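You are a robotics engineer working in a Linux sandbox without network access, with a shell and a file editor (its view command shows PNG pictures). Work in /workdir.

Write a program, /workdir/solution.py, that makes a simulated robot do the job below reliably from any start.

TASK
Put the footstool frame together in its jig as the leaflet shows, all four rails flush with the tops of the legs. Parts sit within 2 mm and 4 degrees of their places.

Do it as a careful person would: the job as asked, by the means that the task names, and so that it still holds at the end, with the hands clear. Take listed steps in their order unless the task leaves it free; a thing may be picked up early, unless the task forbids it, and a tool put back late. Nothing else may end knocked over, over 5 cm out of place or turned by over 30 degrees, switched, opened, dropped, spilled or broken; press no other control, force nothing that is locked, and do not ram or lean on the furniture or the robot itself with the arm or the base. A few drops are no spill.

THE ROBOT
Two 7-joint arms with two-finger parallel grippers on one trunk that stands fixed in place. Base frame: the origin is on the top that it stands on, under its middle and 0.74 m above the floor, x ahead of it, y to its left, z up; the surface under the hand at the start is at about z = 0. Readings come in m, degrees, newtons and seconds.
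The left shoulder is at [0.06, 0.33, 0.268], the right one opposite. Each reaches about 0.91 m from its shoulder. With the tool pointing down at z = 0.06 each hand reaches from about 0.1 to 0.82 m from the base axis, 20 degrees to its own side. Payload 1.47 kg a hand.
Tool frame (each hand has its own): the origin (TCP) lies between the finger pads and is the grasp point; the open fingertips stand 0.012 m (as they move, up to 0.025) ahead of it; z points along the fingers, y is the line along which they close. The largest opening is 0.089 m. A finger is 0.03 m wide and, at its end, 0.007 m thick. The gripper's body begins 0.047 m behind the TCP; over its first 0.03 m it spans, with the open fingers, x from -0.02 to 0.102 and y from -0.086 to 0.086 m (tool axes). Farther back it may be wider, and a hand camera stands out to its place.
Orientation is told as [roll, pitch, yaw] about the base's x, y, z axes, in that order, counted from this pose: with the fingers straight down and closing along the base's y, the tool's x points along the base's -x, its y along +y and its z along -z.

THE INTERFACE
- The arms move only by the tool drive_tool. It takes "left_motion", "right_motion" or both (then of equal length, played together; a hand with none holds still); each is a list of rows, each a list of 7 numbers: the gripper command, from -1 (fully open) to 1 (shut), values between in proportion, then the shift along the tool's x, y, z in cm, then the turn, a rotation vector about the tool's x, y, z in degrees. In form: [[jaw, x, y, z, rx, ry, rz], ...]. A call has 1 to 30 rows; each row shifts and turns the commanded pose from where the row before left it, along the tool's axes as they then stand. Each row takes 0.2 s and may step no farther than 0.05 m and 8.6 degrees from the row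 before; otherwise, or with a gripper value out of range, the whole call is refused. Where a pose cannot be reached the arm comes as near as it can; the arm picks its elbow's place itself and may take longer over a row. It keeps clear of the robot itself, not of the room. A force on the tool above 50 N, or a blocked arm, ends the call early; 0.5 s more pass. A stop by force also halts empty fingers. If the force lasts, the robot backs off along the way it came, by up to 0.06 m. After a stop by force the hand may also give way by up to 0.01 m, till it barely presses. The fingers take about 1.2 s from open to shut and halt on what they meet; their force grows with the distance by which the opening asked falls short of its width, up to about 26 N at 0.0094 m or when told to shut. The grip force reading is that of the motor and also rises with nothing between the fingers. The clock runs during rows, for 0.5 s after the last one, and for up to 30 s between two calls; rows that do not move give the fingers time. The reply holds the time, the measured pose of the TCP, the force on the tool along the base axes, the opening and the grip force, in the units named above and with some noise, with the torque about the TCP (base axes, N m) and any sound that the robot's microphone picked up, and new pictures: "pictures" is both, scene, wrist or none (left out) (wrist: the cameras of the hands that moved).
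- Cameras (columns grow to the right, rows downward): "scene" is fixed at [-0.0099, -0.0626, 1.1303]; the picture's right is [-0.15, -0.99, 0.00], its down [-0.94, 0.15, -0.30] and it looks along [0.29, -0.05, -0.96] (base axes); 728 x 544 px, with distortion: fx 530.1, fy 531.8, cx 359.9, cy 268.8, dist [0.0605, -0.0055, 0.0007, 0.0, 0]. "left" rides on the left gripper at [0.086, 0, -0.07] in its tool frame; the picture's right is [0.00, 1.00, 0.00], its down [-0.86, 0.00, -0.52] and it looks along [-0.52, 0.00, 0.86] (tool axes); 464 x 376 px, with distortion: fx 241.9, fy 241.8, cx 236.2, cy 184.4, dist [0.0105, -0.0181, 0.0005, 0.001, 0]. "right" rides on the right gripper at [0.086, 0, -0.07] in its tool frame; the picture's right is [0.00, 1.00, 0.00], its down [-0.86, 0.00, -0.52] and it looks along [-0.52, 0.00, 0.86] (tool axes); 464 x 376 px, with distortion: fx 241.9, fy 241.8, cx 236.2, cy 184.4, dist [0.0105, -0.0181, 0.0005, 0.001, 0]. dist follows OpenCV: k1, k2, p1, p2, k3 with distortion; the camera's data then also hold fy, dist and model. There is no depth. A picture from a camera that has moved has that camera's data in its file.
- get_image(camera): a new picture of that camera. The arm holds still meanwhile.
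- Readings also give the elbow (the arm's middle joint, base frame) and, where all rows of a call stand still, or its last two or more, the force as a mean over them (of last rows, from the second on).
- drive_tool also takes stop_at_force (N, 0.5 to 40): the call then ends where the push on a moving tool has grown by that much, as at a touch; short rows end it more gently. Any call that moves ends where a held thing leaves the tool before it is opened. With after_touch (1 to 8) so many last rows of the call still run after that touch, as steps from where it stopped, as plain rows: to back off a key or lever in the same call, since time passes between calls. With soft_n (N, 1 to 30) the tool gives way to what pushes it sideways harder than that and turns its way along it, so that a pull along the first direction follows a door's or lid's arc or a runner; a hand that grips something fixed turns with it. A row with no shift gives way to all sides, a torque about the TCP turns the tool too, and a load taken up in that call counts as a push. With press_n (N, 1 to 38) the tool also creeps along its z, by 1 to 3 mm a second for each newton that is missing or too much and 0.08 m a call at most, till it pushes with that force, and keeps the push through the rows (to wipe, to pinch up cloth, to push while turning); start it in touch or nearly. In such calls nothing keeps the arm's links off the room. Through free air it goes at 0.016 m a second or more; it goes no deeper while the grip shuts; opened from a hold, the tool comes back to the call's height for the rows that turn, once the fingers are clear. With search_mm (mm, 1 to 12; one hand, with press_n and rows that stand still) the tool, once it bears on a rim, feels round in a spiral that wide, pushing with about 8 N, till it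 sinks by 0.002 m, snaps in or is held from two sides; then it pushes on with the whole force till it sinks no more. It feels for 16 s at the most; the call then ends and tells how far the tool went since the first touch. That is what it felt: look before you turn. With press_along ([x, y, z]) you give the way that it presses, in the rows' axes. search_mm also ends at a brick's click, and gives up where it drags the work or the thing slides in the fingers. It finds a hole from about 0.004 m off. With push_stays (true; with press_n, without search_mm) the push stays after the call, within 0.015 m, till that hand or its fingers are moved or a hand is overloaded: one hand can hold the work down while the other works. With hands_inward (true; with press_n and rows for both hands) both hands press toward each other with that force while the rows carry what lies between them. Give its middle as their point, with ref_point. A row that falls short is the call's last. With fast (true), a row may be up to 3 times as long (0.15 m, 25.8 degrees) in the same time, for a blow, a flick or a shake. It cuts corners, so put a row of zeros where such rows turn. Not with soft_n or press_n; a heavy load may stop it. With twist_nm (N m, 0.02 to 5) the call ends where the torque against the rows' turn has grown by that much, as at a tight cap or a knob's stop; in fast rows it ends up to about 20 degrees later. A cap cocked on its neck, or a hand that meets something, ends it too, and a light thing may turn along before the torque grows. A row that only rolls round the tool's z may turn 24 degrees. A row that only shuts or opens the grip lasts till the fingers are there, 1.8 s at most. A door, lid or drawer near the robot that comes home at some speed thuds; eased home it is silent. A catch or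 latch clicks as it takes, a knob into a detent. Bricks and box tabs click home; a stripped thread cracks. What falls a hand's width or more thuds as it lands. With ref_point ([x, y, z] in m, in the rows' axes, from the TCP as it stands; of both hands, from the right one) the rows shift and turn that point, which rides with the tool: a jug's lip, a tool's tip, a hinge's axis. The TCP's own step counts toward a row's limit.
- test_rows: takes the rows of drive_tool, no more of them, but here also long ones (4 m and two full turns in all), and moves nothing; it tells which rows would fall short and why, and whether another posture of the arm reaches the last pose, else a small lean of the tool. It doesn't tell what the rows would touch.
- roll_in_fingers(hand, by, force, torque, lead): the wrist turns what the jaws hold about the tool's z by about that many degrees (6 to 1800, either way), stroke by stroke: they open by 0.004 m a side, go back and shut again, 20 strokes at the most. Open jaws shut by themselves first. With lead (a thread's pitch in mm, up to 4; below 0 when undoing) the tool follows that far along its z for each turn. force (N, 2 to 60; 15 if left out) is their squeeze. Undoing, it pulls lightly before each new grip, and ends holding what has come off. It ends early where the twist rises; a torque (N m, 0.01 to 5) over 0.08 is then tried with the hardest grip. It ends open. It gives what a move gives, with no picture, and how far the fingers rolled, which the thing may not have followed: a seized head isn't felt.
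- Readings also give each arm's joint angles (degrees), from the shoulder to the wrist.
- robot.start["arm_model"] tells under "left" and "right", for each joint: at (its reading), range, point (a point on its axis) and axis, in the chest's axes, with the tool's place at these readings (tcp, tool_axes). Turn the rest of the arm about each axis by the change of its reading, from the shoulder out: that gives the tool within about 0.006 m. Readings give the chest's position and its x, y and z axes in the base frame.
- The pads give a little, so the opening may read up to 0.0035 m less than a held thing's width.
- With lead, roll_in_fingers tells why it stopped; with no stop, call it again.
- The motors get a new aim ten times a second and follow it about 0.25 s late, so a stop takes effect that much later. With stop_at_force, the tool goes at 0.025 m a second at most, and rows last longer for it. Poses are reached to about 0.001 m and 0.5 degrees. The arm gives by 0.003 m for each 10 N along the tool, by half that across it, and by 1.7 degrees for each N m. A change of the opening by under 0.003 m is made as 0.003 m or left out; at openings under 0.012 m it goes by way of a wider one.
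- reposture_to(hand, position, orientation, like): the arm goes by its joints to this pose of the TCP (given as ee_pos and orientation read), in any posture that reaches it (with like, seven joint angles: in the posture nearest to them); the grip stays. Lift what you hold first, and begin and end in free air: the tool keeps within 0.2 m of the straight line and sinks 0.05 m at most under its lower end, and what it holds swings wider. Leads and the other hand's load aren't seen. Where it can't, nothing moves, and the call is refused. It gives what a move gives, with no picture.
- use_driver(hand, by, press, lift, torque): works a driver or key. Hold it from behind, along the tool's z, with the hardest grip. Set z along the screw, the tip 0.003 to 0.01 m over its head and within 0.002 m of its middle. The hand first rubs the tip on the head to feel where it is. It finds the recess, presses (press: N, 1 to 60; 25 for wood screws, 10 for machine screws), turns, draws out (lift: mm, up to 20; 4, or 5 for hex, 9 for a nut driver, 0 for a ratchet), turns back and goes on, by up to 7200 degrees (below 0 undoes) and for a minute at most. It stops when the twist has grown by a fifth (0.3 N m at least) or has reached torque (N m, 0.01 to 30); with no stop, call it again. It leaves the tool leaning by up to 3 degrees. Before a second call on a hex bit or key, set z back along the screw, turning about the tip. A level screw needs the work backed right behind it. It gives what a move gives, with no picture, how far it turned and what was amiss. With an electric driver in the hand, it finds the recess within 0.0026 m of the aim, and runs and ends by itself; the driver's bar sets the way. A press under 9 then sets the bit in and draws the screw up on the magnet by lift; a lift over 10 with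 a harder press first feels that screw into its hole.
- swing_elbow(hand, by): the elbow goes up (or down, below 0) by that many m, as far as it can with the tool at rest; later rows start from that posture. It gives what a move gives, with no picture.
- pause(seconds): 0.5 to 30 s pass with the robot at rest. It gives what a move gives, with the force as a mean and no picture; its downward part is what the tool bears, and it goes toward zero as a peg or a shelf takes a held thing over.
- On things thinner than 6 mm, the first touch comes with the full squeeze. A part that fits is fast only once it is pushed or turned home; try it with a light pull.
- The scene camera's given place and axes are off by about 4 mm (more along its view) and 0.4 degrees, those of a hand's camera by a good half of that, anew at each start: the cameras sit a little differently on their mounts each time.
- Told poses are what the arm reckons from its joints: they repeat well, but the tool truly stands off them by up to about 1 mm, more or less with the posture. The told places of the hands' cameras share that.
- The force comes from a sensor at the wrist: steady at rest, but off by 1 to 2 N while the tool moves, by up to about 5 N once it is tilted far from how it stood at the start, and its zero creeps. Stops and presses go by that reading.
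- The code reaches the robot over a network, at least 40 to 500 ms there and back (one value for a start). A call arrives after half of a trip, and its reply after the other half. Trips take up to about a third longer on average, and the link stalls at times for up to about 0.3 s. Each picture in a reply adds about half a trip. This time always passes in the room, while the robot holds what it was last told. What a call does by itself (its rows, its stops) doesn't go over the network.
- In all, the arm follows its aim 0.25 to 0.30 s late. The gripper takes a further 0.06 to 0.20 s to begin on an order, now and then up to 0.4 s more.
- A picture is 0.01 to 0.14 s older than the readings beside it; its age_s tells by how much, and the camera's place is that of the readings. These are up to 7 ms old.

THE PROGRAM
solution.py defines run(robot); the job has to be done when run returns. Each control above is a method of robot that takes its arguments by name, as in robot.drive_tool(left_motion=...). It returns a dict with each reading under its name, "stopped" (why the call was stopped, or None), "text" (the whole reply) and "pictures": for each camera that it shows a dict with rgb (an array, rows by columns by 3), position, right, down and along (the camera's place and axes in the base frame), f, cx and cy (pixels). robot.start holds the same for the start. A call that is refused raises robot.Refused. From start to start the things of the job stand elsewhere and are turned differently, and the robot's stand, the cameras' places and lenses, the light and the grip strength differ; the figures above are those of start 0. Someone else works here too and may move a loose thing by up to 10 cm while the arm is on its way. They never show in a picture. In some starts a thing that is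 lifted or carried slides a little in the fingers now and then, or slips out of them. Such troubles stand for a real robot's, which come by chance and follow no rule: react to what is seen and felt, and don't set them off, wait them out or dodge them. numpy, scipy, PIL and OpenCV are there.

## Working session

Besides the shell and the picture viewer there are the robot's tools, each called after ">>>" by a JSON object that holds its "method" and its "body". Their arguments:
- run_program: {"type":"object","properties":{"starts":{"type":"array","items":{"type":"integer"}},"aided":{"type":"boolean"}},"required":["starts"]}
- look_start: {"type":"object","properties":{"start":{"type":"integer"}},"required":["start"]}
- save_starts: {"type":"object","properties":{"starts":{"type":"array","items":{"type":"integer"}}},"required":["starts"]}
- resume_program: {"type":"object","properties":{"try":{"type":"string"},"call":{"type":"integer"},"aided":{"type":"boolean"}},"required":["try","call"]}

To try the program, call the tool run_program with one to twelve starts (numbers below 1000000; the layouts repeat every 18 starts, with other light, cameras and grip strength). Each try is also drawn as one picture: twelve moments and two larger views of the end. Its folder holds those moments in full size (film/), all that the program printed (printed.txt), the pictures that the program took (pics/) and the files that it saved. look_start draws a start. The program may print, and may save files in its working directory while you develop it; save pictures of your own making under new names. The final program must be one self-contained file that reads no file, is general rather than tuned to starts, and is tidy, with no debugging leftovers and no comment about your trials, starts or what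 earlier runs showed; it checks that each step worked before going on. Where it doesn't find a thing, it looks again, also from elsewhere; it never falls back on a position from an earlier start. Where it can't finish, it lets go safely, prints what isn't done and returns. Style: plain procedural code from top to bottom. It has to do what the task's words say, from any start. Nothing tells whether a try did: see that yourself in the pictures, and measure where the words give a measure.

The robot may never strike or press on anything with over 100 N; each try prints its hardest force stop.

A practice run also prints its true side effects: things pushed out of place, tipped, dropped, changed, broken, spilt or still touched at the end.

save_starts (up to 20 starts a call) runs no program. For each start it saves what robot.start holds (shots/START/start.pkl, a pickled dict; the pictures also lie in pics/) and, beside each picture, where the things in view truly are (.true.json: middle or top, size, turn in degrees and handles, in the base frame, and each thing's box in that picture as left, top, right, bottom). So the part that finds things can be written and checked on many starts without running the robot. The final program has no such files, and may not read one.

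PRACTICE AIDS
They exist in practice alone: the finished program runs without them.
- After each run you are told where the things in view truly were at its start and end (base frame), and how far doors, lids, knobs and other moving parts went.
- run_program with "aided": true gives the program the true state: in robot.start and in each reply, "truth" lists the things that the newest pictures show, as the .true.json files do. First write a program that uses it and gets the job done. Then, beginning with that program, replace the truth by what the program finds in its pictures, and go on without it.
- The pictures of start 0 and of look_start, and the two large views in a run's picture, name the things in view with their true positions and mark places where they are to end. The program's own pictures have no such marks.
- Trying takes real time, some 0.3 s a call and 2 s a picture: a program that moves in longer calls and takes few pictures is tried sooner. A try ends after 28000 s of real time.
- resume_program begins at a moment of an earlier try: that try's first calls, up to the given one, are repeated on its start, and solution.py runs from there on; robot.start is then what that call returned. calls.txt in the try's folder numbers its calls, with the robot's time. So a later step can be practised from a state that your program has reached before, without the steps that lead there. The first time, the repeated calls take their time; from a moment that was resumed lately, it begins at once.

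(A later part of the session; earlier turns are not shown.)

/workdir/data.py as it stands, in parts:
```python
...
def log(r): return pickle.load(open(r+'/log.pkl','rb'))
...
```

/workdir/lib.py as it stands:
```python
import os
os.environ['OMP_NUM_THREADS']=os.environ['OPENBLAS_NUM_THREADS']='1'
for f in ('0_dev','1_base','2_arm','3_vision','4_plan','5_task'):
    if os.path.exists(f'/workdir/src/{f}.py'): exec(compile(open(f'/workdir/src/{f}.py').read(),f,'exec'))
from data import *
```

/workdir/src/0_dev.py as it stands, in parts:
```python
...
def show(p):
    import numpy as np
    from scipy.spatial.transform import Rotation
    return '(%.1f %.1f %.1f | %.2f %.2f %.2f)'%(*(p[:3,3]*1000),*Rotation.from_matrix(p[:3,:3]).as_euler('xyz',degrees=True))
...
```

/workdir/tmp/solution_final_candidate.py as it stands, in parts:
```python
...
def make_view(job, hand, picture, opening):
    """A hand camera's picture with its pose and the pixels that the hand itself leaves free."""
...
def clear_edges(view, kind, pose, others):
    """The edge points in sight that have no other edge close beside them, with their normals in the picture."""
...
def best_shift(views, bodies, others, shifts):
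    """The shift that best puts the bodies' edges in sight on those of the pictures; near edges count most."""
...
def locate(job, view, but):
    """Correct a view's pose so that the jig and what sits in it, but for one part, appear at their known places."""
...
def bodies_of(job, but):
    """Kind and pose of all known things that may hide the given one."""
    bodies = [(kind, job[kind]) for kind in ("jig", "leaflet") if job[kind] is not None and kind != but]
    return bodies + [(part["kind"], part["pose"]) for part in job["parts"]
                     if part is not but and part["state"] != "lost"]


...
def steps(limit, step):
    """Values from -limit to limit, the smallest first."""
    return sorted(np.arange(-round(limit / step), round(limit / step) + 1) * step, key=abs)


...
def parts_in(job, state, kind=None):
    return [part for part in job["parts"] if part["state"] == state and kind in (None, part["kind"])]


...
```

```bash
cd /workdir; cat data.py | head -60; cat > q1.py <<'E'
from lib import *
import pickle,sys
L=pickle.load(open('runs/027_start324/log.pkl','rb'))
for i,e in enumerate(L):
    t=e['reading']['t']
    if not 470<t<890: continue
    job=e['job']
    v=make_view(job,e['hand'],e['picture'],e['opening'])
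    longs=[p for p in parts_in(job,'seated','long')]
    near=min(longs,key=lambda p:p['pose'][0,3]) if longs else None
    if near is None: continue
    import io,contextlib
    with contextlib.redirect_stdout(io.StringIO()):
        ok=locate(job,v,near)
    others=bodies_of(job,near)
    n=len(clear_edges(v,'long',near['pose'],others)[0])
    s=best_shift([v],[('long',near['pose'])],others,np.outer(steps(0.008,0.00025),near['pose'][:3,0]))
    print(i,round(t),e['tag'],e['hand'],ok,n,np.round(s[:3,3]*1000,2),show(v['tool']))
E
python q1.py
```

```text
import pickle,glob,json,numpy as np
np.set_printoptions(precision=3,suppress=True,linewidth=170)
RUNS=sorted(glob.glob('runs/00[678]_start*'),key=lambda r:int(r.split('start')[1])%18)
NAME={'slotted leg':'leg','long oak rail':'long','short walnut rail':'short','footstool leaflet':'leaflet'}
def truth(k):
    T=[]
    for f in glob.glob(f'shots/{k%18}/pics/*.true.json'):
        for t in json.load(open(f))['things']:
            if t['name'] in NAME and not any(np.allclose(t['centre'],u[1],atol=.003) for u in T): T.append((NAME[t['name']],np.array(t['centre']),t['yaw']))
    if k%18==15 and sum(t[0]=='short' for t in T)<2: T.append(('short',np.array([0.196,-0.224,0.018]),-19.))
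    return T
def log(r): return pickle.load(open(r+'/log.pkl','rb'))
def num(r): return int(r.split('start')[1])
53 475 seen_seated right True 104 [ 0.  0. -0.] (254.5 -7.9 231.4 | 179.86 1.08 89.75)
54 486 take right False 0 [ 0.  0. -0.] (398.0 -545.6 107.9 | -179.91 0.10 -0.75)
55 493 take right False 0 [ 0.  0. -0.] (398.9 -546.6 31.5 | 179.57 -0.16 -0.83)
56 496 close_on right False 0 [ 0.  0. -0.] (398.9 -546.6 31.4 | 179.57 -0.20 -0.82)
57 510 bring right True 84 [-0. -1.  0.] (403.3 -9.2 224.4 | 179.30 -0.19 89.87)
58 512 line_up right True 84 [-0. -1.  0.] (403.4 -9.2 224.4 | 179.31 -0.18 89.88)
59 517 line_up right True 58 [-0.01 -1.25  0.  ] (404.1 -10.4 199.9 | 179.56 0.63 89.92)
60 524 line_up right True 43 [ 0.01  2.5  -0.  ] (404.3 -10.1 187.2 | 179.65 1.03 89.97)
61 536 seen_seated right True 11 [ 0.    0.25 -0.  ] (404.2 -10.8 157.1 | 179.74 0.93 89.97)
62 542 seen_seated right True 11 [ 0.   0.5 -0. ] (404.5 -9.8 157.0 | 179.76 0.89 89.99)
63 551 seen_seated right True 69 [ 0.01  1.25 -0.  ] (404.1 -8.9 232.5 | 179.74 0.85 89.98)
64 562 take right True 0 [ 0.  0. -0.] (421.5 -321.7 108.5 | 179.99 0.11 -8.66)
65 569 take right False 0 [ 0.  0. -0.] (420.5 -319.2 31.5 | -179.97 0.05 -8.63)
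66 572 close_on right False 0 [ 0.  0. -0.] (420.5 -319.2 31.5 | -179.97 0.03 -8.63)
67 583 bring right True 85 [ 0.    0.75 -0.  ] (359.3 56.2 223.1 | -179.88 0.02 -0.64)
68 586 line_up right True 73 [-0.01 -3.    0.  ] (359.4 56.2 223.0 | -179.89 0.03 -0.65)
69 590 line_up right True 54 [-0. -1.  0.] (359.2 56.3 200.9 | -179.95 0.16 -0.11)
70 597 line_up right True 33 [-0.02 -3.75  0.  ] (358.8 55.3 188.5 | -179.81 0.56 -0.09)
71 605 line_up right True 32 [-0.01 -2.75  0.  ] (358.9 55.5 180.0 | -179.82 2.59 -0.24)
72 612 line_up right True 32 [-0.01 -3.    0.  ] (359.2 55.2 180.1 | -179.83 2.58 -0.25)
73 619 line_up right True 29 [-0.01 -1.5   0.  ] (358.8 55.7 173.5 | -179.76 3.11 -0.29)
74 626 line_up right True 29 [-0.01 -2.    0.  ] (359.2 55.7 174.0 | -179.87 2.56 -0.25)
75 634 line_up right True 29 [-0.01 -2.75  0.  ] (359.2 55.3 174.4 | -179.88 2.56 -0.26)
76 642 line_up right True 27 [-0.01 -3.    0.  ] (358.7 55.7 173.9 | -179.72 1.21 -0.33)
77 649 line_up right True 26 [-0.01 -3.25  0.  ] (358.0 55.1 172.8 | -179.75 1.22 -0.35)
78 657 line_up right True 28 [-0.02 -3.75  0.  ] (358.3 55.0 174.2 | -179.83 0.73 -0.31)
79 665 line_up right True 27 [-0.02 -3.75  0.  ] (358.0 55.6 174.2 | -179.83 0.79 -0.29)
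80 672 line_up right True 28 [-0.01 -3.    0.  ] (358.0 54.9 173.9 | -179.86 0.72 -0.31)
81 680 line_up right True 28 [-0.02 -4.25  0.  ] (358.8 55.8 175.0 | -179.82 0.63 -0.29)
82 687 line_up right True 29 [-0.01 -1.75  0.  ] (357.9 55.2 174.2 | 179.83 1.21 -0.28)
83 695 line_up right True 28 [-0.01 -2.    0.  ] (359.0 55.2 174.1 | 179.97 0.69 -0.54)
84 703 line_up right True 26 [-0.01 -2.    0.  ] (358.4 55.9 172.4 | -179.95 0.81 -0.52)
85 711 line_up right True 26 [-0.01 -2.25  0.  ] (358.1 55.2 172.0 | -180.00 0.87 -0.60)
86 719 line_up right True 23 [-0.01 -2.    0.  ] (358.6 55.6 172.4 | -179.89 0.62 -0.04)
87 726 line_up right True 24 [-0.   -0.75  0.  ] (357.3 55.7 173.9 | -179.74 -0.44 -0.55)
88 733 line_up right True 23 [-0.01 -2.    0.  ] (358.0 55.0 169.7 | -179.65 -0.29 -0.44)
89 748 seen_seated right True 79 [ 0.03  6.5  -0.  ] (352.1 55.0 239.2 | -179.98 -3.02 -0.11)
90 758 take right False 0 [ 0.  0. -0.] (289.7 -396.5 106.5 | -179.93 14.87 11.99)
91 766 take right False 0 [ 0.  0. -0.] (273.2 -402.4 32.8 | -179.92 14.86 12.53)
92 769 close_on right False 0 [ 0.  0. -0.] (272.2 -402.1 32.9 | -179.94 14.89 12.51)
93 779 bring right True 100 [ 0.03  7.25 -0.  ] (356.2 -155.2 225.1 | -179.97 14.96 0.36)
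94 781 line_up right True 87 [ 0.03  8.   -0.  ] (356.3 -155.2 225.0 | -179.96 14.95 0.37)
95 786 line_up right True 75 [ 0.01  2.25 -0.  ] (355.2 -153.6 200.8 | -179.97 15.05 -0.16)
96 795 line_up right True 76 [ 0.  1. -0.] (355.7 -153.4 197.4 | -179.94 15.07 -0.16)
97 803 line_up right True 78 [ 0.02  5.   -0.  ] (355.5 -153.8 196.9 | -179.92 14.97 0.33)
98 812 line_up right True 77 [ 0.01  1.5  -0.  ] (354.9 -154.4 197.2 | -179.88 14.90 -0.17)
99 819 line_up right True 71 [ 0.    0.25 -0.  ] (356.1 -154.2 188.9 | -179.92 14.87 -0.06)
100 826 line_up right True 69 [ 0.01  2.5  -0.  ] (356.7 -154.2 176.3 | -179.95 17.06 -0.03)
101 833 line_up right True 69 [ 0.01  2.75 -0.  ] (356.3 -154.5 176.0 | -179.91 17.09 -0.04)
102 840 line_up right True 68 [ 0.01  1.5  -0.  ] (356.6 -154.3 170.5 | -179.83 17.68 0.06)
103 854 seen_seated right True 98 [ 0.03  6.25 -0.  ] (374.4 -154.3 241.1 | -179.96 15.06 0.13)
104 880 seen_seated right True 92 [ 0.03  6.25 -0.  ] (373.4 -154.9 232.1 | -179.62 14.33 -0.15)
105 890 tour left True 0 [ 0.  0. -0.] (287.0 522.9 421.9 | 179.95 -15.00 40.39)
```

```bash
cd /workdir; cat > q2.py <<'E'
from lib import *
import pickle,sys
L=pickle.load(open('runs/027_start324/log.pkl','rb'))
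ims=[]
for i in map(int,sys.argv[1:]):
    e=L[i]; job=e['job']
    v=make_view(job,e['hand'],e['picture'],e['opening'])
    im=cv2.resize(e['picture']['rgb'],None,fx=2,fy=2,interpolation=cv2.INTER_CUBIC)
    cv2.putText(im,f"{i} t={e['reading']['t']:.0f}",(10,30),0,1,(255,255,0),2)
    ims.append(im)
while len(ims)%2: ims.append(ims[0]*0)
cv2.imwrite('tmp/q2.png',np.vstack([np.hstack(ims[k:k+2]) for k in range(0,len(ims),2)])[...,::-1])
E
python q2.py 63 67 88 89
```

```text
(no output)
```

View /workdir/tmp/q2.png

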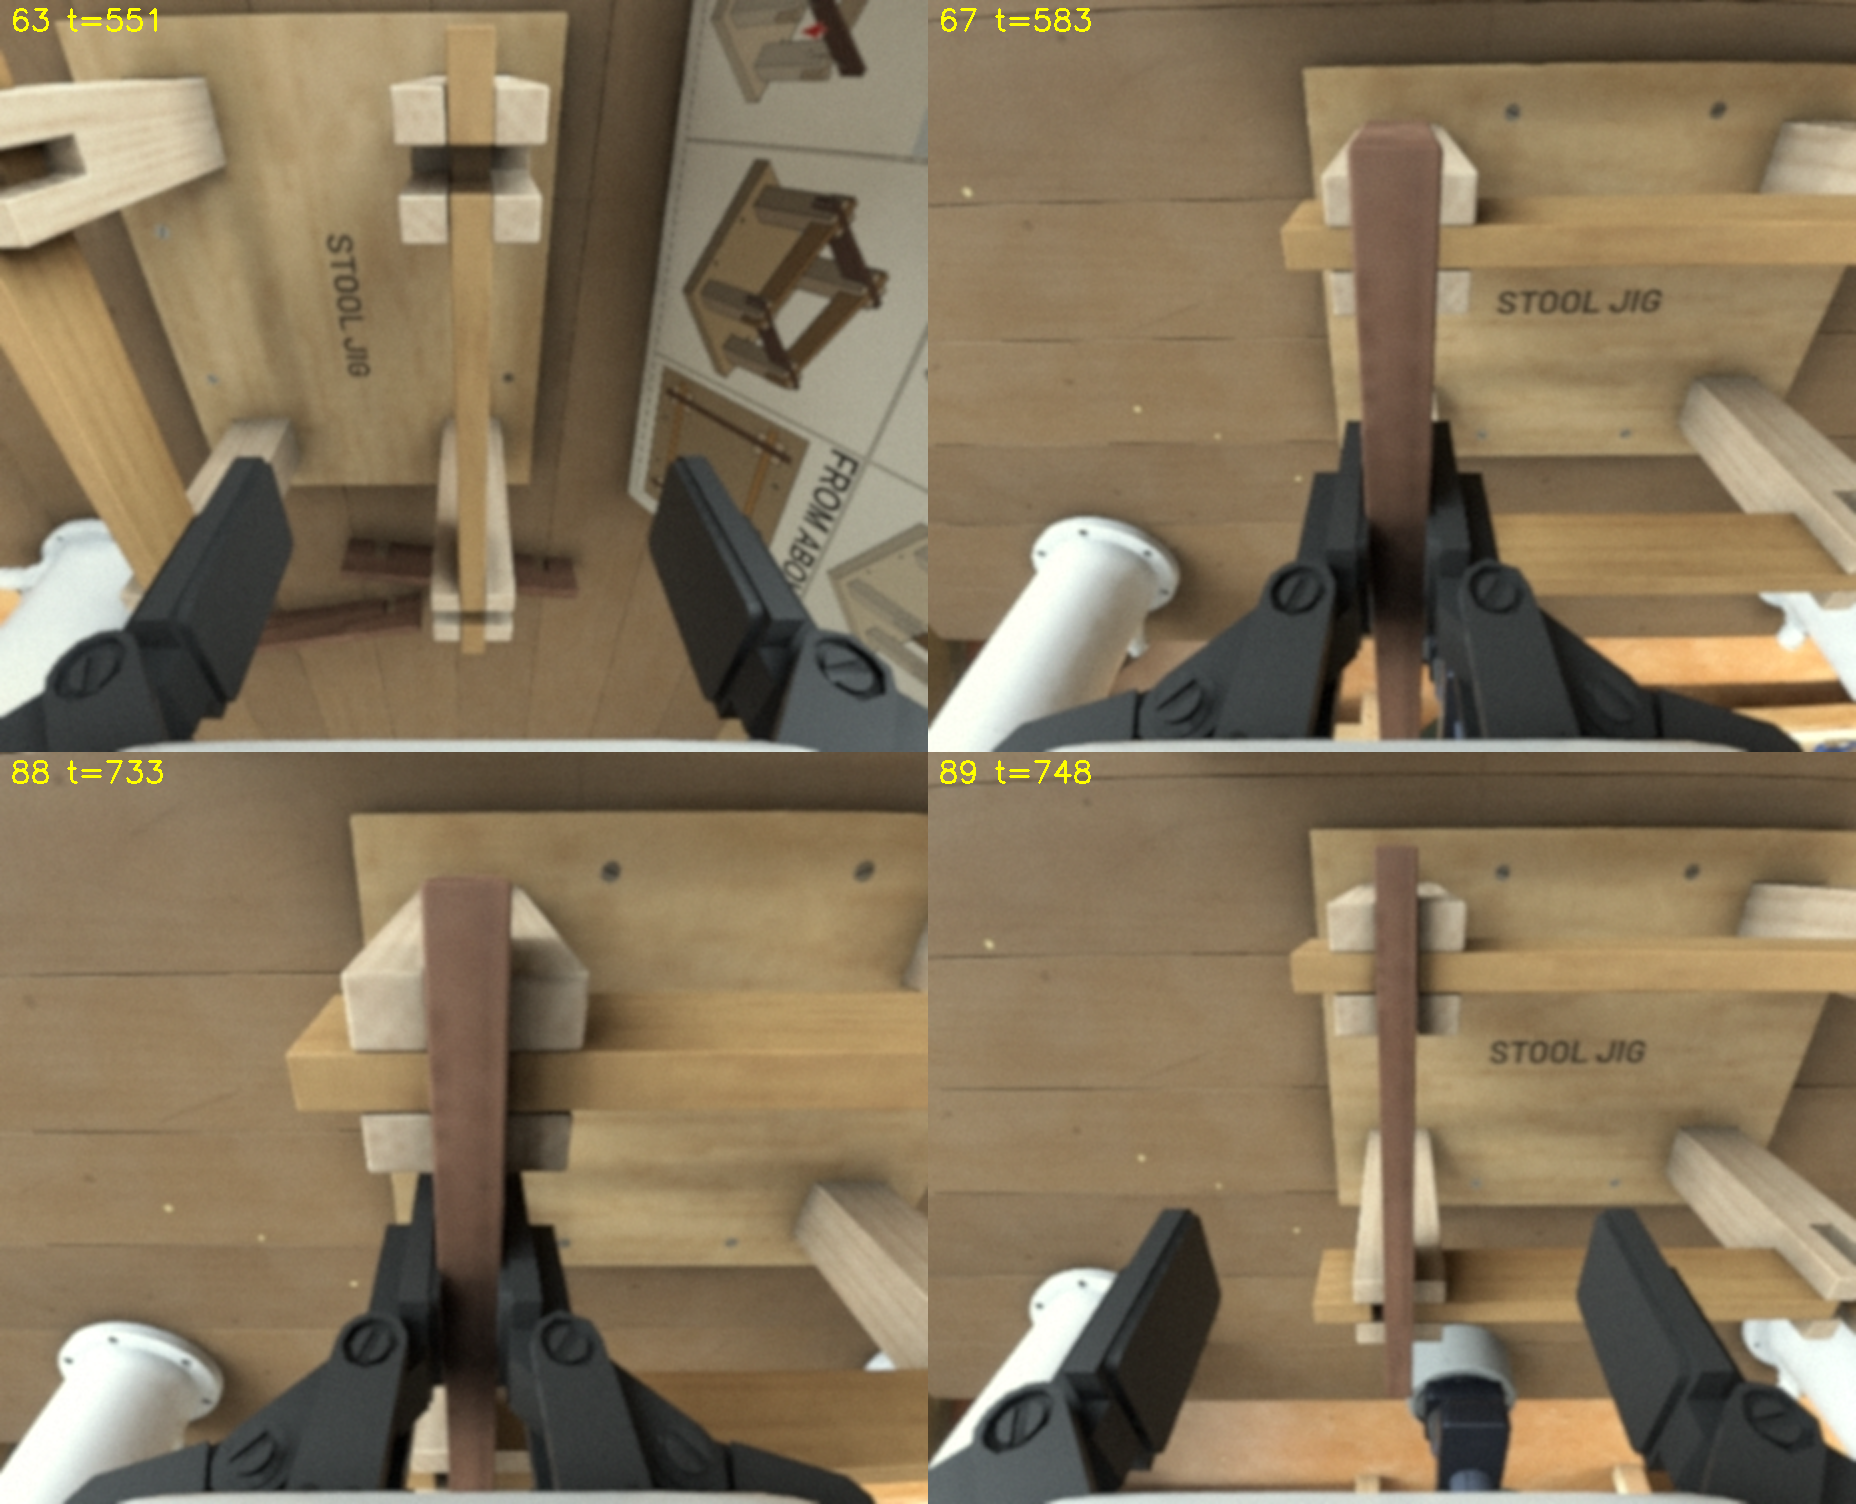

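```bash
cd /workdir; head -5 runs/027_start324/calls.txt; awk '{print}' runs/027_start324/calls.txt | grep -n -E "t ?=? ?(5[4-9][0-9])\b" | head; sed -n '1,2000p' runs/027_start324/calls.txt | awk -F'[ =]+' '{print}' | sed -n '330,400p' | cut -c1-220
```

```text
1 1.7 s drive_tool
2 3.1 s drive_tool
3 7.0 s reposture_to
4 10.8 s reposture_to
5 11.7 s drive_tool
330 542.0 s pause
331 542.2 s get_image
332 543.4 s drive_tool
333 544.7 s drive_tool
334 545.9 s drive_tool
335 547.5 s drive_tool
336 549.5 s drive_tool
337 550.7 s pause
338 550.9 s get_image
339 555.3 s drive_tool
340 555.7 s test_rows
341 559.5 s drive_tool
342 559.7 s test_rows
343 561.0 s drive_tool
344 561.2 s test_rows
345 562.5 s pause
346 562.7 s get_image
347 563.9 s drive_tool
348 567.9 s drive_tool
349 569.0 s pause
350 569.3 s get_image
351 571.0 s drive_tool
352 572.2 s pause
353 572.4 s get_image
354 574.1 s drive_tool
355 575.1 s test_rows
356 581.1 s drive_tool
357 582.2 s swing_elbow
358 583.4 s pause
359 583.7 s get_image
360 585.6 s pause
361 585.8 s get_image
362 588.5 s drive_tool
363 589.8 s pause
364 590.0 s get_image
365 592.4 s drive_tool
366 595.6 s drive_tool
367 596.8 s pause
368 597.0 s get_image
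369 600.1 s drive_tool
370 602.4 s drive_tool
371 603.6 s drive_tool
372 604.8 s pause
373 605.0 s get_image
374 607.7 s drive_tool
375 610.1 s drive_tool
376 611.3 s drive_tool
377 612.5 s pause
378 612.7 s get_image
379 615.2 s drive_tool
380 617.6 s drive_tool
381 618.8 s pause
382 619.0 s get_image
383 621.6 s drive_tool
384 624.0 s drive_tool
385 625.1 s drive_tool
386 626.3 s pause
387 626.6 s get_image
388 629.1 s drive_tool
389 631.5 s drive_tool
390 632.7 s drive_tool
391 633.9 s pause
392 634.1 s get_image
393 636.8 s drive_tool
394 639.2 s drive_tool
395 640.4 s drive_tool
396 641.6 s pause
397 641.8 s get_image
398 644.3 s drive_tool
399 646.7 s drive_tool
400 647.9 s drive_tool
```

```bash
cd /workdir; cat src/2_arm.py
```

```text
# ---------------------------------------------------------------- kinematics

def arm_model(start, hand):
    """Joint axes and tool pose of an arm with all joints at zero."""
    model, chest = start["arm_model"][hand], shift(*start["chest position"])
    back, points, axes = np.eye(4), [], []
    for angle, point, axis in zip(model["at"], np.array(model["point"]), np.array(model["axis"])):
        axis = axis / np.linalg.norm(axis)
        points.append(moved(chest @ back, point[None])[0])
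        axes.append(back[:3, :3] @ axis)
        back = back @ shift(*point) @ turn(axis, -angle) @ shift(*-point)
    tool = shift(*model["tcp"])
    tool[:3, :3] = Rotation.from_matrix(np.transpose(model["tool_axes"])).as_matrix()
    return {"points": np.array(points), "axes": np.array(axes), "tool": chest @ back @ tool,
            "limits": np.radians(model["range"]) + np.radians([2, -2])}


def forward(arm, joints):
    """Tool poses, joint points and joint axes for a stack of joint vectors."""
    link = np.tile(np.eye(4), (len(joints), 1, 1))
    points, axes = [], []
    for angle, point, axis in zip(joints.T[:, :, None, None], arm["points"], arm["axes"]):
        points.append(link[:, :3, :3] @ point + link[:, :3, 3])
        axes.append(link[:, :3, :3] @ axis)
        cross = np.cross(np.eye(3), axis)
        step = np.zeros_like(link)
        step[:, :3, :3] = np.eye(3) + np.sin(angle) * cross + (1 - np.cos(angle)) * (cross @ cross)
        step[:, :3, 3] = point - step[:, :3, :3] @ point
        step[:, 3, 3] = 1
        link = link @ step
    return link @ arm["tool"], np.stack(points, 1), np.stack(axes, 1)


def postures(arm, poses, seeds=None):
    """Elbow-up joint angles for a stack of tool poses, and which of the poses they reach."""
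    poses = np.array(poses)
    if seeds is None:
        wrist = poses[:, :3, 3] - 0.2 * poses[:, :3, 2] - arm["points"][0]
        seeds = np.tile([0.0, -0.2, 0.0, 2.1, 0.0, 1.2, 0.0], (len(poses), 1))
        seeds[:, 0] = np.arctan2(wrist[:, 1], wrist[:, 0]) * np.sign(arm["axes"][0, 2])
        tool, _, axes = forward(arm, seeds)
        off = Rotation.from_matrix(poses[:, :3, :3] @ np.swapaxes(tool[:, :3, :3], 1, 2)).as_rotvec()
        seeds[:, 6] = (off * axes[:, 6]).sum(1)
    joints = np.array(seeds, float)
    ease = np.array([1, 1, 0.05, 1, 1, 1, 1])
    for _ in range(40):
        tool, points, axes = forward(arm, joints)
        off = Rotation.from_matrix(poses[:, :3, :3] @ np.swapaxes(tool[:, :3, :3], 1, 2)).as_rotvec()
        error = np.hstack([poses[:, :3, 3] - tool[:, :3, 3], 0.3 * off])
        reached = np.abs(error).max(1) < 3e-4
        if reached.all():
            break
        slopes = np.concatenate([np.cross(axes, tool[:, None, :3, 3] - points), 0.3 * axes], 2) * ease[:, None]
        step = ease * (slopes @ np.linalg.solve(np.swapaxes(slopes, 1, 2) @ slopes + 1e-4 * np.eye(6),
                                                error[..., None]))[..., 0]
        step /= np.maximum(1, np.abs(step).max(1, keepdims=True) / 0.3)
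        joints = np.clip(joints + step, *arm["limits"].T)
    return joints, reached


def arm_balls(arm, joints):
    """Centres of the balls that cover an arm from its foot to its hand, for a stack of joint vectors."""
    tool, points, axes = forward(arm, joints)
    shoulder, upper, elbow, wrist, flange = (points[:, k] for k in (0, 2, 3, 5, 6))
    tip, ahead, beside, camera = (tool[:, :3, k] for k in (3, 2, 1, 0))
    sticks = [(shoulder * [1, 1, 0.1], shoulder, 6), (shoulder - 0.07 * axes[:, 1], shoulder + 0.07 * axes[:, 1], 4),
              (shoulder, upper, 6), (elbow - 0.06 * axes[:, 3], elbow + 0.06 * axes[:, 3], 3),
              (elbow, wrist - 0.1 * axes[:, 4] * np.sign(arm["axes"][4, 2]), 6),
              (wrist - 0.05 * axes[:, 5], wrist + 0.05 * axes[:, 5], 3), (flange - 0.09 * ahead, flange, 3),
              (tip - 0.09 * ahead - 0.03 * beside, tip - 0.09 * ahead + 0.03 * beside, 2),
              (tip - 0.09 * ahead + 0.06 * camera, tip - 0.025 * ahead, 2)]
    return np.concatenate([np.linspace(a, b, count, axis=1) for a, b, count in sticks], 1)


BALL = 0.052
CLEARANCE, RELIEF_CELL = 0.03, 0.005
SHARES = np.linspace(0, 1, 41)
BASE_BALLS, HAND_BALLS = 10, -4


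# ---------------------------------------------------------------- clearance

def distance_to_box(points, bounds):
    over = np.maximum(bounds[0] - points, points - bounds[1])
    return np.linalg.norm(np.maximum(over, 0), axis=-1) + np.minimum(over.max(-1), 0)


STAND = [(np.eye(4), box((-0.12, 0.09), (-0.04, 0.04), (0.06, 0.12))),
         (np.eye(4), box((-0.05, 0.05), (-0.05, 0.05), (0.0, 0.07))),
         (shift(z=0.1) @ turn(Y, -10), box((-0.08, 0.025), (-0.04, 0.04), (0.0, 0.9)))]
ARM_FOOT = box((-0.1, 0.06), (-0.06, 0.06), (0, 0.012))


def things(job, skip=()):
    """Pose and bounds of everything on the table except the parts to skip; what is not found yet gets ample room."""
    if job["jig"] is None:
        return [(np.eye(4), box((0.2, 0.8), (-0.8, 0.8), (0.0, 0.22)))]
    found = [(job["jig"], SHAPES["jig"]["bounds"])]
    if job["leaflet"] is None:
        found.append((job["jig"], box((0.22, 0.5), (-0.4, 0.4), (0.0, 0.27))))
    else:
        found.append((job["leaflet"], SHAPES["leaflet"]["bounds"]))
        found.append((job["leaflet"] @ turn(Y, -LEAFLET_LEAN), LEAFLET_FOOT))
    return found + [(part["pose"], SHAPES[part["kind"]]["bounds"]) for part in job["parts"]
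                    if part["state"] != "held" and not any(part is other for other in skip)]


def obstacles(job, skip=()):
    feet = [(shift(*arm["points"][0, :2]), ARM_FOOT) for arm in job["arms"].values()]
    return STAND + feet + things(job, skip)


def hand_points(opening):
    fingers = finger_boxes(opening)
    return np.vstack([skin(fingers[[0, 1, 4, 5]], 0.008), skin(fingers[[2, 3, 6, 7]], 0.014), skin(PALM, 0.025)])


def load_points(kind, grip):
    return moved(grip, skin(SHAPES[kind]["bounds"][None], 0.012))


def room_for_points(job, hand, poses, points, skip=()):
    """For each tool pose, the least distance from points riding on the tool to the things around."""
    other = other_hand(hand)
    arm, joints = job["arms"][other], joints_of(job, other)[None]
    bodies = [(shift(*ball), np.zeros((2, 3)), BALL) for ball in arm_balls(arm, joints)[0, :HAND_BALLS]]
    bodies += [(forward(arm, joints)[0][0], bounds, 0.003) for bounds in (*PALM, *finger_boxes(opening_of(job, other)))]
    bodies += [(pose, bounds, 0.0) for pose, bounds in obstacles(job, skip)]
    cloud = moved(np.array(poses), points)
    room = cloud[..., 2].min(1) + 0.004
    centre, radius = cloud.mean(1), np.linalg.norm(points - points.mean(0), axis=1).max()
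    for pose, bounds, margin in bodies:
        near = distance_to_box(moved(inv(pose), centre), bounds) < radius + margin + 0.04
        if near.any():
            room[near] = np.minimum(room[near], distance_to_box(moved(inv(pose), cloud[near]), bounds).min(1) - margin)
    return room


def room_for_arm(job, hand, joints, points):
    """For each joint vector, the least room around the links, and between the tool's points and the arm's base."""
    arm, other = job["arms"][hand], other_hand(hand)
    balls = arm_balls(arm, joints)
    links = balls[:, BASE_BALLS:HAND_BALLS]
    room = links[..., 2].min(1) - BALL
    for pose, bounds in obstacles(job):
        room = np.minimum(room, distance_to_box(moved(inv(pose), links), bounds).min(1) - BALL)
    others = arm_balls(job["arms"][other], joints_of(job, other)[None])[0]
    room = np.minimum(room, np.linalg.norm(links[:, :, None] - others, axis=3).min((1, 2)) - 2 * BALL - 0.01)
    cloud = moved(forward(arm, joints)[0], points[::3])
    own = np.linalg.norm(cloud[:, :, None] - balls[:, None, :BASE_BALLS], axis=3).min((1, 2)) - BALL
    return np.minimum(room, own)


def riders(job, hand):
    """Points of the hand as it is now, and of what it holds."""
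    points = hand_points(max(opening_of(job, hand), 0.01))
    load = job["load"][hand]
    return points if load is None else np.vstack([points, load_points(load["kind"], load["grip"])])


def polyline(poses, step=0.015, degrees=6):
    return np.concatenate([[poses[0]]] + [between(a, b, step, degrees) for a, b in zip(poses, poses[1:])])


def relief(job, hand):
    """For each cell of the table, the height that a hand and its load have to keep over it: with a narrow berth
    round things, and with a wide one."""
    heights = np.zeros(np.ceil((TABLE[1] - TABLE[0]) / RELIEF_CELL).astype(int), np.float32)
    for pose, bounds in things(job, [job["load"][hand]]):
        points = moved(pose, skin(bounds[None], 0.008))
        np.maximum.at(heights, cells_of(points, heights), points[:, 2])
    heights = [cv2.dilate(heights, cv2.getStructuringElement(cv2.MORPH_ELLIPSE, (size, size))) for size in (3, 9)]
    return np.maximum(heights, FRAME_TOP if job["load"][hand] is None else 0) + CLEARANCE


def cells_of(points, heights):
    cells = ((points[..., :2] - TABLE[0]) / RELIEF_CELL).astype(int).clip(0, np.subtract(heights.shape[-2:], 1))
    return cells[..., 0], cells[..., 1]


def least_level(heights, ways, points):
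    """How high the TCP has to be along ways for the points on the tool to stay over the relief. Near the ends of
    a way the narrow berth will do."""
    cloud, places = moved(ways, points), ways[..., :2, 3]
    wide = np.minimum(*(np.linalg.norm(places - places[..., [k], :], axis=-1) for k in (0, -1))) > 0.04
    return ways[..., 2, 3] + (heights[(wide[..., None].astype(int), *cells_of(cloud, heights))] - cloud[..., 2]).max(-1)


def ways_across(job, hand, start, goal, points):
    """Lines of poses from over the start to over the goal, the best first. An empty hand goes over everything;
    a load is carried low and level, round tall things rather than over them."""
    arm, load, heights = job["arms"][hand], job["load"][hand], relief(job, hand)
    ends = np.array([start, goal])
    ends[:, 2, 3] = np.maximum(ends[:, 2, 3], least_level(heights, ends, points))
    joints, reached = postures(arm, ends)
    if not reached.all():
        return []
    swing = forward(arm, np.linspace(joints[0], joints[1], len(SHARES)))[0]
    swing[[0, -1]] = ends
    straight = swing.copy()
    straight[:, :3, 3] = np.linspace(ends[0, :3, 3], ends[1, :3, 3], len(SHARES))
    ways = np.array([straight, swing])
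    if load is None:
        ways[..., 2, 3] = np.maximum(straight[:, 2, 3], humped(least_level(heights, ways, points)))
        return ways
    ways = np.concatenate([ways, bent_ways(straight)])
    levels = in_batches(lambda some: least_level(heights, some, points[::3]), ways, 20)
    ways[..., 2, 3] = np.maximum(ends[:, 2, 3].min(), humped(levels))
    ways[:, [0, -1]] = ends
    cloud = moved(ways, moved(load["grip"], skin(SHAPES[load["kind"]]["bounds"][None], 0.05)))
    lengths = np.linalg.norm(np.diff(cloud, axis=1), axis=3).max(2)
    gaps = [distance_to_box(moved(inv(pose), cloud), bounds) for pose, bounds in STAND]
    gaps += [np.linalg.norm(cloud[..., :2] - one["points"][0, :2], axis=3) - 0.075 for one in job["arms"].values()]
    crowding = np.maximum(0, 0.02 - np.min(gaps, axis=(0, 3))).sum(1)
    order = np.argsort((lengths * (0.04 + cloud[:, 1:, :, 2].min(2))).sum(1) + crowding)
    return ways[list(dict.fromkeys([*order[:6], *order[6:60:15], 0, 1]))]


def bent_ways(way):
    """Variants of a way that bend aside and do their turn, about the vertical, early, late or throughout."""
    turns = Rotation.from_matrix(way[:, :3, :3])
    yaw = (turns[1:] * turns[:-1].inv()).as_rotvec()[:, 2].sum()
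    whole = (turns[-1] * turns[0].inv()).as_quat()
    yaw += (2 * np.arctan2(whole[2], whole[3]) - yaw + np.pi) % (2 * np.pi) - np.pi
    tilt = (Rotation.from_rotvec(-yaw * Z) * turns[-1] * turns[0].inv()).as_rotvec()
    bends = np.column_stack([3 * SHARES * (1 - SHARES) ** 2, 3 * SHARES ** 2 * (1 - SHARES)])
    ways = np.array([way] * 400)
    ways[:, :, :2, 3] += bends @ np.random.default_rng(0).normal(0, 0.13, (len(ways), 2, 2))
    for k, (begin, end) in enumerate(((0, 1), (0, 0.5), (0.2, 0.7), (0.5, 1))):
        done = np.clip((SHARES[:, None] - begin) / (end - begin), 0, 1)
        turned = Rotation.from_rotvec(done * yaw * Z) * Rotation.from_rotvec(done * tilt) * turns[0]
        ways[k::4, :, :3, :3] = turned.as_matrix()
    return ways


def humped(levels):
    """The lowest profiles over these levels that rise once and fall once."""
    levels = ndimage.maximum_filter1d(levels, 3)
    return np.minimum(np.maximum.accumulate(levels, -1), np.maximum.accumulate(levels[..., ::-1], -1)[..., ::-1])


def plan_route(job, hand, start, goal):
    """Waypoints to the goal: up as little as needed, across, and down. None if there is no clear way."""
    arm, points, skip = job["arms"][hand], riders(job, hand), [job["load"][hand]]
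    end_room = room_for_points(job, hand, [start, goal], points, skip)
    end_room = np.minimum(np.minimum(end_room, 0.02) * 0.6, [end_room[0], np.inf]) - 0.001
    ways = list(ways_across(job, hand, start, goal, points))
    if np.linalg.norm((start - goal)[:2, 3]) < 0.03 and apart(start, goal)[1] < 10:
        level = max(start[2, 3], goal[2, 3])
        ways.insert(0, np.array([raised(pose, level - pose[2, 3]) for pose in (start, goal)]))
    for more, way in itertools.product((0.0, 0.03, 0.07, 0.12, 0.19, 0.28), ways):
        across = list(raised(way, more))
        path = polyline([start] + across + [goal])
        from_ends = np.linalg.norm(path[:, None, :2, 3] - [start[:2, 3], goal[:2, 3]], axis=2)
        wanted = np.minimum(0.012, (end_room + 0.3 * from_ends).min(1))
        if (room_for_points(job, hand, path, points, skip) < wanted).any():
            continue
        along, reached = postures(arm, path[::2])
        if reached.all() and np.abs(np.diff(along, axis=0)).max(initial=0) < 0.8 \
                and room_for_arm(job, hand, along, points).min() > 0.004:
            return thinned(across) + [goal]
    return None


def thinned(poses):
    """The poses of a line without those that lie on the straight way between their neighbours."""
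    kept, first = [poses[0]], 0
    for last in range(2, len(poses)):
        line = between(poses[first], poses[last], 0.002, 1)
        if not all(close(line[np.abs(line - pose).sum((1, 2)).argmin()], pose, 0.003, 2)
                   for pose in poses[first + 1:last]):
            first = last - 1
            kept.append(poses[first])
    return kept + [poses[-1]]


# ---------------------------------------------------------------- moving

def other_hand(hand):
    return HANDS[hand == "left"]


def tool_of(job, hand):
    pose = shift(*job["reading"][hand + "_ee_pos"])
    pose[:3, :3] = Rotation.from_euler("xyz", job["reading"][hand + "_orientation"], degrees=True).as_matrix()
    return pose @ DOWN


def joints_of(job, hand):
    return np.radians(job["reading"][hand + "_joint angles"])


def opening_of(job, hand):
    return job["reading"][hand + "_gripper_width"]


def force_of(job, hand):
    return np.array(job["reading"][hand + "_wrist_force"])


def rows_along(path, jaw):
    return [[float(value) for value in (jaw, *100 * (inv(a) @ b)[:3, 3], *rotation_between(a, b))]
            for a, b in zip(path, path[1:])]


def take_reading(job, hand, reply, path):
    """Keep the reply to a move and work out where on its path the commanded pose is; returns whether it arrived."""
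    job["reading"] = reply
    tool, aim = tool_of(job, hand), path[-1]
    arrived = not reply["stopped"] and close(tool, aim, 0.004, 1.5)
    if not arrived:
        note('not arrived', hand, np.round(apart(tool, aim), 4), reply["stopped"])  # dev
        line = polyline(path, 0.0005, 1)
        aim = line[np.linalg.norm(line[:, :3, 3] - tool[:3, 3], axis=1).argmin()]
    drift = np.append((inv(aim) @ tool)[:3, 3], rotation_between(aim, tool))
    job["aim"][hand] = aim @ twist(0.3 * drift) if arrived or close(tool, aim, 0.0012, 0.5) else tool
    return arrived


def drive(job, hand, waypoints, step=0.04, degrees=7.0, **options):
    """Move the tool through the waypoints; returns whether it arrived."""
    poses = [job["aim"][hand]]
    for waypoint in waypoints:
        if waypoint is waypoints[-1] or not close(poses[-1], waypoint, 0.002, 0.5):
            poses += list(between(poses[-1], waypoint, step, degrees))
    for first in range(1, len(poses), 30):
        path = [job["aim"][hand]] + poses[first:first + 30]
        try:
            reply = job["robot"].drive_tool(**{hand + "_motion": rows_along(path, job["jaw"][hand])}, **options)
        except job["robot"].Refused:
            return False
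        if not take_reading(job, hand, reply, path):
            return False
    return True


def nudge(job, hand, change):
    """Make a small change of pose. The arm leaves out very small moves, so it is made on a short way up and down."""
    goal = change @ job["aim"][hand]
    return drive(job, hand, [raised(goal, 0.003), goal], step=0.001, degrees=1, stop_at_force=5)


def in_reach(job, hand, waypoints):
    """Ask the robot whether it can follow the waypoints from where it stands."""
    rows = rows_along(polyline([job["aim"][hand]] + list(waypoints), 0.5, 90), job["jaw"][hand])
    try:
        text = job["robot"].test_rows(**{hand + "_motion": rows[:30]})["text"]
        if "short" in text: note('out of reach', hand, text)  # dev
        return "short" not in text
    except job["robot"].Refused:
        return False


def set_jaw(job, hand, opening):
    """Open the fingers to a width; an opening of zero grips."""
    job["jaw"][hand] = float(np.clip(1 - 2 * opening / OPEN, -1, 1))
    job["reading"] = job["robot"].drive_tool(**{hand + "_motion": [[job["jaw"][hand], 0, 0, 0, 0, 0, 0]]})


def reposture(job, hand, goal):
    """Go by the joints to the elbow-up posture for a pose; both ends must be high in free air."""
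    joints, reached = postures(job["arms"][hand], [goal])
    if not reached[0]:
        return False
    orientation = Rotation.from_matrix((goal @ DOWN)[:3, :3]).as_euler("xyz", degrees=True)
    try:
        reply = job["robot"].reposture_to(hand=hand, position=goal[:3, 3].tolist(), orientation=orientation.tolist(),
                                          like=np.degrees(joints[0]).tolist())
    except job["robot"].Refused:
        return False
    return take_reading(job, hand, reply, [goal])


def ease_elbow(job, hand):
    """Bring the elbow back up to the posture that the plans reckon with, the tool staying where it is."""
    if abs(np.degrees(joints_of(job, hand)[2])) > 15:
        before = np.degrees(joints_of(job, hand))  # dev
        try:
            take_reading(job, hand, job["robot"].swing_elbow(hand=hand, by=0.1), [job["aim"][hand]])
        except job["robot"].Refused:
            pass
        note('elbow', before, np.degrees(joints_of(job, hand)), np.round(apart(tool_of(job, hand), job["aim"][hand]), 4))  # dev


def follow_route(job, hand, goal):
    route = plan_route(job, hand, job["aim"][hand], goal)
    step = 0.04 if job["load"][hand] is None else 0.025
    if route is None: note('no route', hand, show(job["aim"][hand]), show(goal))  # dev
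    if route is None or not in_reach(job, hand, route[:-1]) or not drive(job, hand, route[:-1], step):
        return False
    ease_elbow(job, hand)
    return close(route[-2], goal, 1e-4, 0.01) or in_reach(job, hand, [goal]) and drive(job, hand, [goal], step)


def side_step(job, hand):
    """Move a load level, out from under whatever keeps it from rising; returns whether there was need and room."""
    start, points = job["aim"][hand], riders(job, hand)
    asides = [turn(Z, yaw)[:2, 0] * distance for distance in (0.0, 0.025, 0.05, 0.08) for yaw in range(0, 360, 30)]
    ways = [polyline([start, shift(*aside) @ start, shift(*aside, 0.12) @ start])[1:] for aside in asides]
    rooms = np.array([room_for_points(job, hand, way, points, [job["load"][hand]]).min() for way in ways])
    best = (np.minimum(rooms, 0.015) - 0.05 * np.linalg.norm(asides, axis=1)).argmax()
    note('side step', asides[best], rooms[0], rooms[best])  # dev
    if rooms[best] <= max(0.002, rooms[0]):
        return False
    return drive(job, hand, [shift(*asides[best]) @ start], step=0.005, stop_at_force=6)


def travel(job, hand, goal):
    """Go to a pose clear of everything known, if need be by way of a high place; returns whether it arrived."""
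    if follow_route(job, hand, goal):
        return True
    if not job["reading"]["stopped"] and job["load"][hand] and side_step(job, hand) and follow_route(job, hand, goal):
        return True
    if job["reading"]["stopped"]:
        return False
    for swing, spin in itertools.product((20, -20), (0, 90, -90)):
        hub = pose_by_base(job, hand, swing, 0.36, 0.42, spin)
        note('hub', hand, swing, spin)  # dev
        if plan_route(job, hand, hub, goal) is not None and follow_route(job, hand, hub):
            return follow_route(job, hand, goal)
    return False


def pose_by_base(job, hand, swing, radius, height, spin=0.0, lean=0.0):
    """A tool pose told from the arm's own base; swing is toward the other arm, spin 0 has the camera outermost."""
    base = job["arms"][hand]["points"][0]
    inward = -np.sign(base[1])
    return (shift(*base[:2]) @ turn(Z, inward * swing) @ shift(radius, 0, height) @ turn(Z, 180 + inward * spin)
            @ turn(Y, lean) @ DOWN)
```

```bash
cd /workdir; for r in runs/026_start* runs/027_start*; do t=$(tail -1 $r/notes.txt | cut -d' ' -f1); echo "$r $t $(grep -F "$t" $r/notes.txt | grep -E "proud" | awk '{printf "%s%s ", substr($3,1,2), $4}') | $(grep -F "$t" $r/notes.txt | grep -E "home" | awk '{printf "%s ", $4}') | $(grep -F "$t" $r/notes.txt | grep -E "remeasure" | awk '{printf "%s ", $(NF-1)}')"; done
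```

```text
runs/026_start312 [1294] le0.2 le-0.0 le0.6 le0.1 lo0.6 lo0.3 sh0.2 sh0.6  | 0.8 0.3 0.4 0.8 1.4 0.9 1.0 1.1  | 0.93 0.95 0.96 0.87 0.89 0.91 0.85 0.9 
runs/026_start313 [910] le0.4 le-0.0 le-0.0 le0.2 lo0.6 lo0.2 sh0.4 sh0.3  | 0.5 0.4 0.1 0.3 0.6 0.2 0.6 0.5  | 0.92 0.96 0.92 0.92 0.94 0.93 0.91 0.95 
runs/026_start314 [828] le0.6 le0.5 le0.4 le0.3 lo0.3 lo0.5 sh0.9 sh0.1  | 0.8 0.5 0.4 0.4 0.6 1.0 1.4 0.5  | 0.89 0.83 0.94 0.88 0.9 0.89 0.86 0.95 
runs/026_start315 [721] le0.6 le0.5 le0.0 le0.7 lo0.7 lo0.8 sh0.2 sh0.8  | 0.6 0.5 0.4 0.6 1.1 1.4 0.7 1.2  | 0.87 0.8 0.84 0.92 0.92 0.84 0.87 0.93 
runs/026_start316 [1886] le0.3 le0.2 le0.2 le0.4 lo0.8 lo0.6 sh0.7 sh0.5  | 0.6 0.5 0.3 0.8 1.2 0.9 1.1 0.9  | 0.85 0.92 0.92 0.95 0.87 0.9 0.8 0.84 
runs/026_start317 [991] le0.1 le0.5 le0.3 le0.4 lo0.5 lo-0.0 sh0.6 sh0.7  | 0.3 0.7 0.3 0.6 1.0 0.8 1.1 1.1  | 0.85 0.84 0.79 0.81 0.9 0.87 0.91 0.93 
runs/026_start318 [715] le0.2 le0.0 le0.1 le0.4 lo0.2 lo0.7 sh0.8 sh0.4  | 0.3 0.5 0.5 0.5 0.6 0.8 1.1 0.6  | 0.92 0.9 0.9 0.88 0.95 0.94 0.93 0.91 
runs/026_start319 [1107] le0.2 le0.2 le0.1 le0.0 lo0.5 lo0.6 sh0.6 sh0.7  | 0.4 0.6 0.6 0.5 0.6 1.2 1.1 1.2  | 0.91 0.88 0.87 0.9 0.91 0.86 0.91 0.94 
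runs/026_start320 [932] le0.0 le0.4 le0.2 le0.2 lo0.4 lo0.5 sh0.9 sh0.4  | 0.2 0.7 0.3 0.2 0.8 1.0 1.1 0.7  | 0.88 0.95 0.94 0.92 0.86 0.93 0.94 0.89 
runs/026_start321 [721] le0.7 le0.9 le0.5 le-0.2 lo0.2 lo0.1 sh1.4 sh0.5  | 0.6 0.9 1.0 0.4 0.8 0.5 2.0 0.9  | 0.88 0.93 0.82 0.89 0.86 0.86 0.9 0.87 
runs/026_start322 [771] le0.1 le0.0 le0.3 le0.3 lo0.4 lo0.2 sh0.4 sh1.0  | 0.6 0.5 0.2 0.6 0.6 0.8 0.7 1.3  | 0.9 0.95 0.9 0.87 0.92 0.93 0.75 0.92 
runs/026_start323 [989] le0.5 le0.6 le0.6 le0.2 lo0.4 lo0.5 sh0.5 sh0.5  | 0.7 0.7 0.7 0.3 0.9 0.9 1.0 1.1  | 0.92 0.92 0.92 0.9 0.94 0.95 0.92 0.91 
runs/027_start324 [2517] le0.8 le0.3 le0.8 le-0.1 lo0.6 lo0.2 sh0.8 sh0.5  | 1.0 0.8 0.9 0.3 0.9 0.7 1.4 0.9  | 0.88 0.86 0.91 0.88 0.88 0.83 0.88 0.77 
runs/027_start325 [753] le0.0 le0.1 le0.6 le-0.1 lo0.5 lo0.9 sh0.5 sh0.6  | 0.2 0.5 0.9 0.6 0.7 1.0 0.6 0.9  | 0.87 0.91 0.92 0.95 0.93 0.88 0.91 0.89 
runs/027_start326 [932] le0.6 le0.1 le-0.5 le0.2 lo1.1 lo0.4 sh0.3 sh1.1  | 0.6 0.2 0.6 0.5 1.0 0.5 0.3 1.0  | 0.81 0.91 0.92 0.85 0.94 0.88 0.86 0.83 
runs/027_start327 [780] le0.3 le0.4 le0.2 le0.4 lo0.6 lo0.2 sh1.1 sh0.5  | 0.4 0.5 0.3 0.7 0.9 0.6 1.3 0.9  | 0.89 0.92 0.9 0.89 0.96 0.89 0.84 0.84 
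runs/027_start328 [784] le0.7 le0.3 le0.2 le0.5 lo0.7 lo0.7 sh0.5 sh0.6  | 0.9 0.5 0.9 0.9 1.2 1.1 1.1 0.9  | 0.9 0.91 0.9 0.91 0.87 0.83 0.89 0.86 
runs/027_start329 [1048] le0.0 le0.5 le-0.1 le-0.2 lo0.8 lo0.2 sh0.5 sh1.0  | 0.3 0.6 0.4 0.3 0.7 0.4 0.6 0.8  | 0.91 0.94 0.89 0.88 0.95 0.89 0.88 0.88 
runs/027_start330 [1269] le0.8 le0.3 le0.4 le0.3 lo0.5 lo0.7 sh0.3 sh0.1  | 1.1 0.4 0.5 0.5 1.2 1.1 0.8 0.6  | 0.86 0.93 0.96 0.89 0.88 0.9 0.88 0.85 
runs/027_start331 [756] le0.2 le0.2 le0.6 le0.3 lo0.7 lo0.9 sh0.6 sh0.1  | 0.4 0.2 0.6 0.3 1.0 1.1 0.8 0.5  | 0.94 0.93 0.91 0.95 0.92 0.91 0.96 0.93 
runs/027_start332 [812] le0.2 le0.4 le0.5 le-0.1 lo0.4 lo0.5 sh0.9 sh0.4  | 0.3 0.7 0.5 0.3 0.6 0.6 1.4 0.6  | 0.87 0.86 0.87 0.91 0.92 0.82 0.9 0.82 
runs/027_start333 [728] le-0.0 le0.1 le0.2 le0.3 lo0.4 lo0.6 sh0.7 sh0.3  | 0.2 0.3 0.2 0.3 0.5 0.8 0.8 0.6  | 0.91 0.95 0.93 0.96 0.93 0.94 0.96 0.85 
runs/027_start334 [720] le-0.0 le0.4 le0.5 le0.3 lo0.8 lo0.7 sh0.8 sh0.3  | 0.5 0.4 0.6 0.6 1.0 1.1 1.2 0.4  | 0.94 0.85 0.88 0.94 0.96 0.92 0.91 0.85 
runs/027_start335 [754] le0.1 le0.5 le0.2 le0.0 lo0.7 lo0.4 sh0.5 sh0.3  | 0.1 0.5 0.4 0.3 0.9 0.6 0.6 0.5  | 0.92 0.89 0.88 0.93 0.93 0.87 0.9 0.89 
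```

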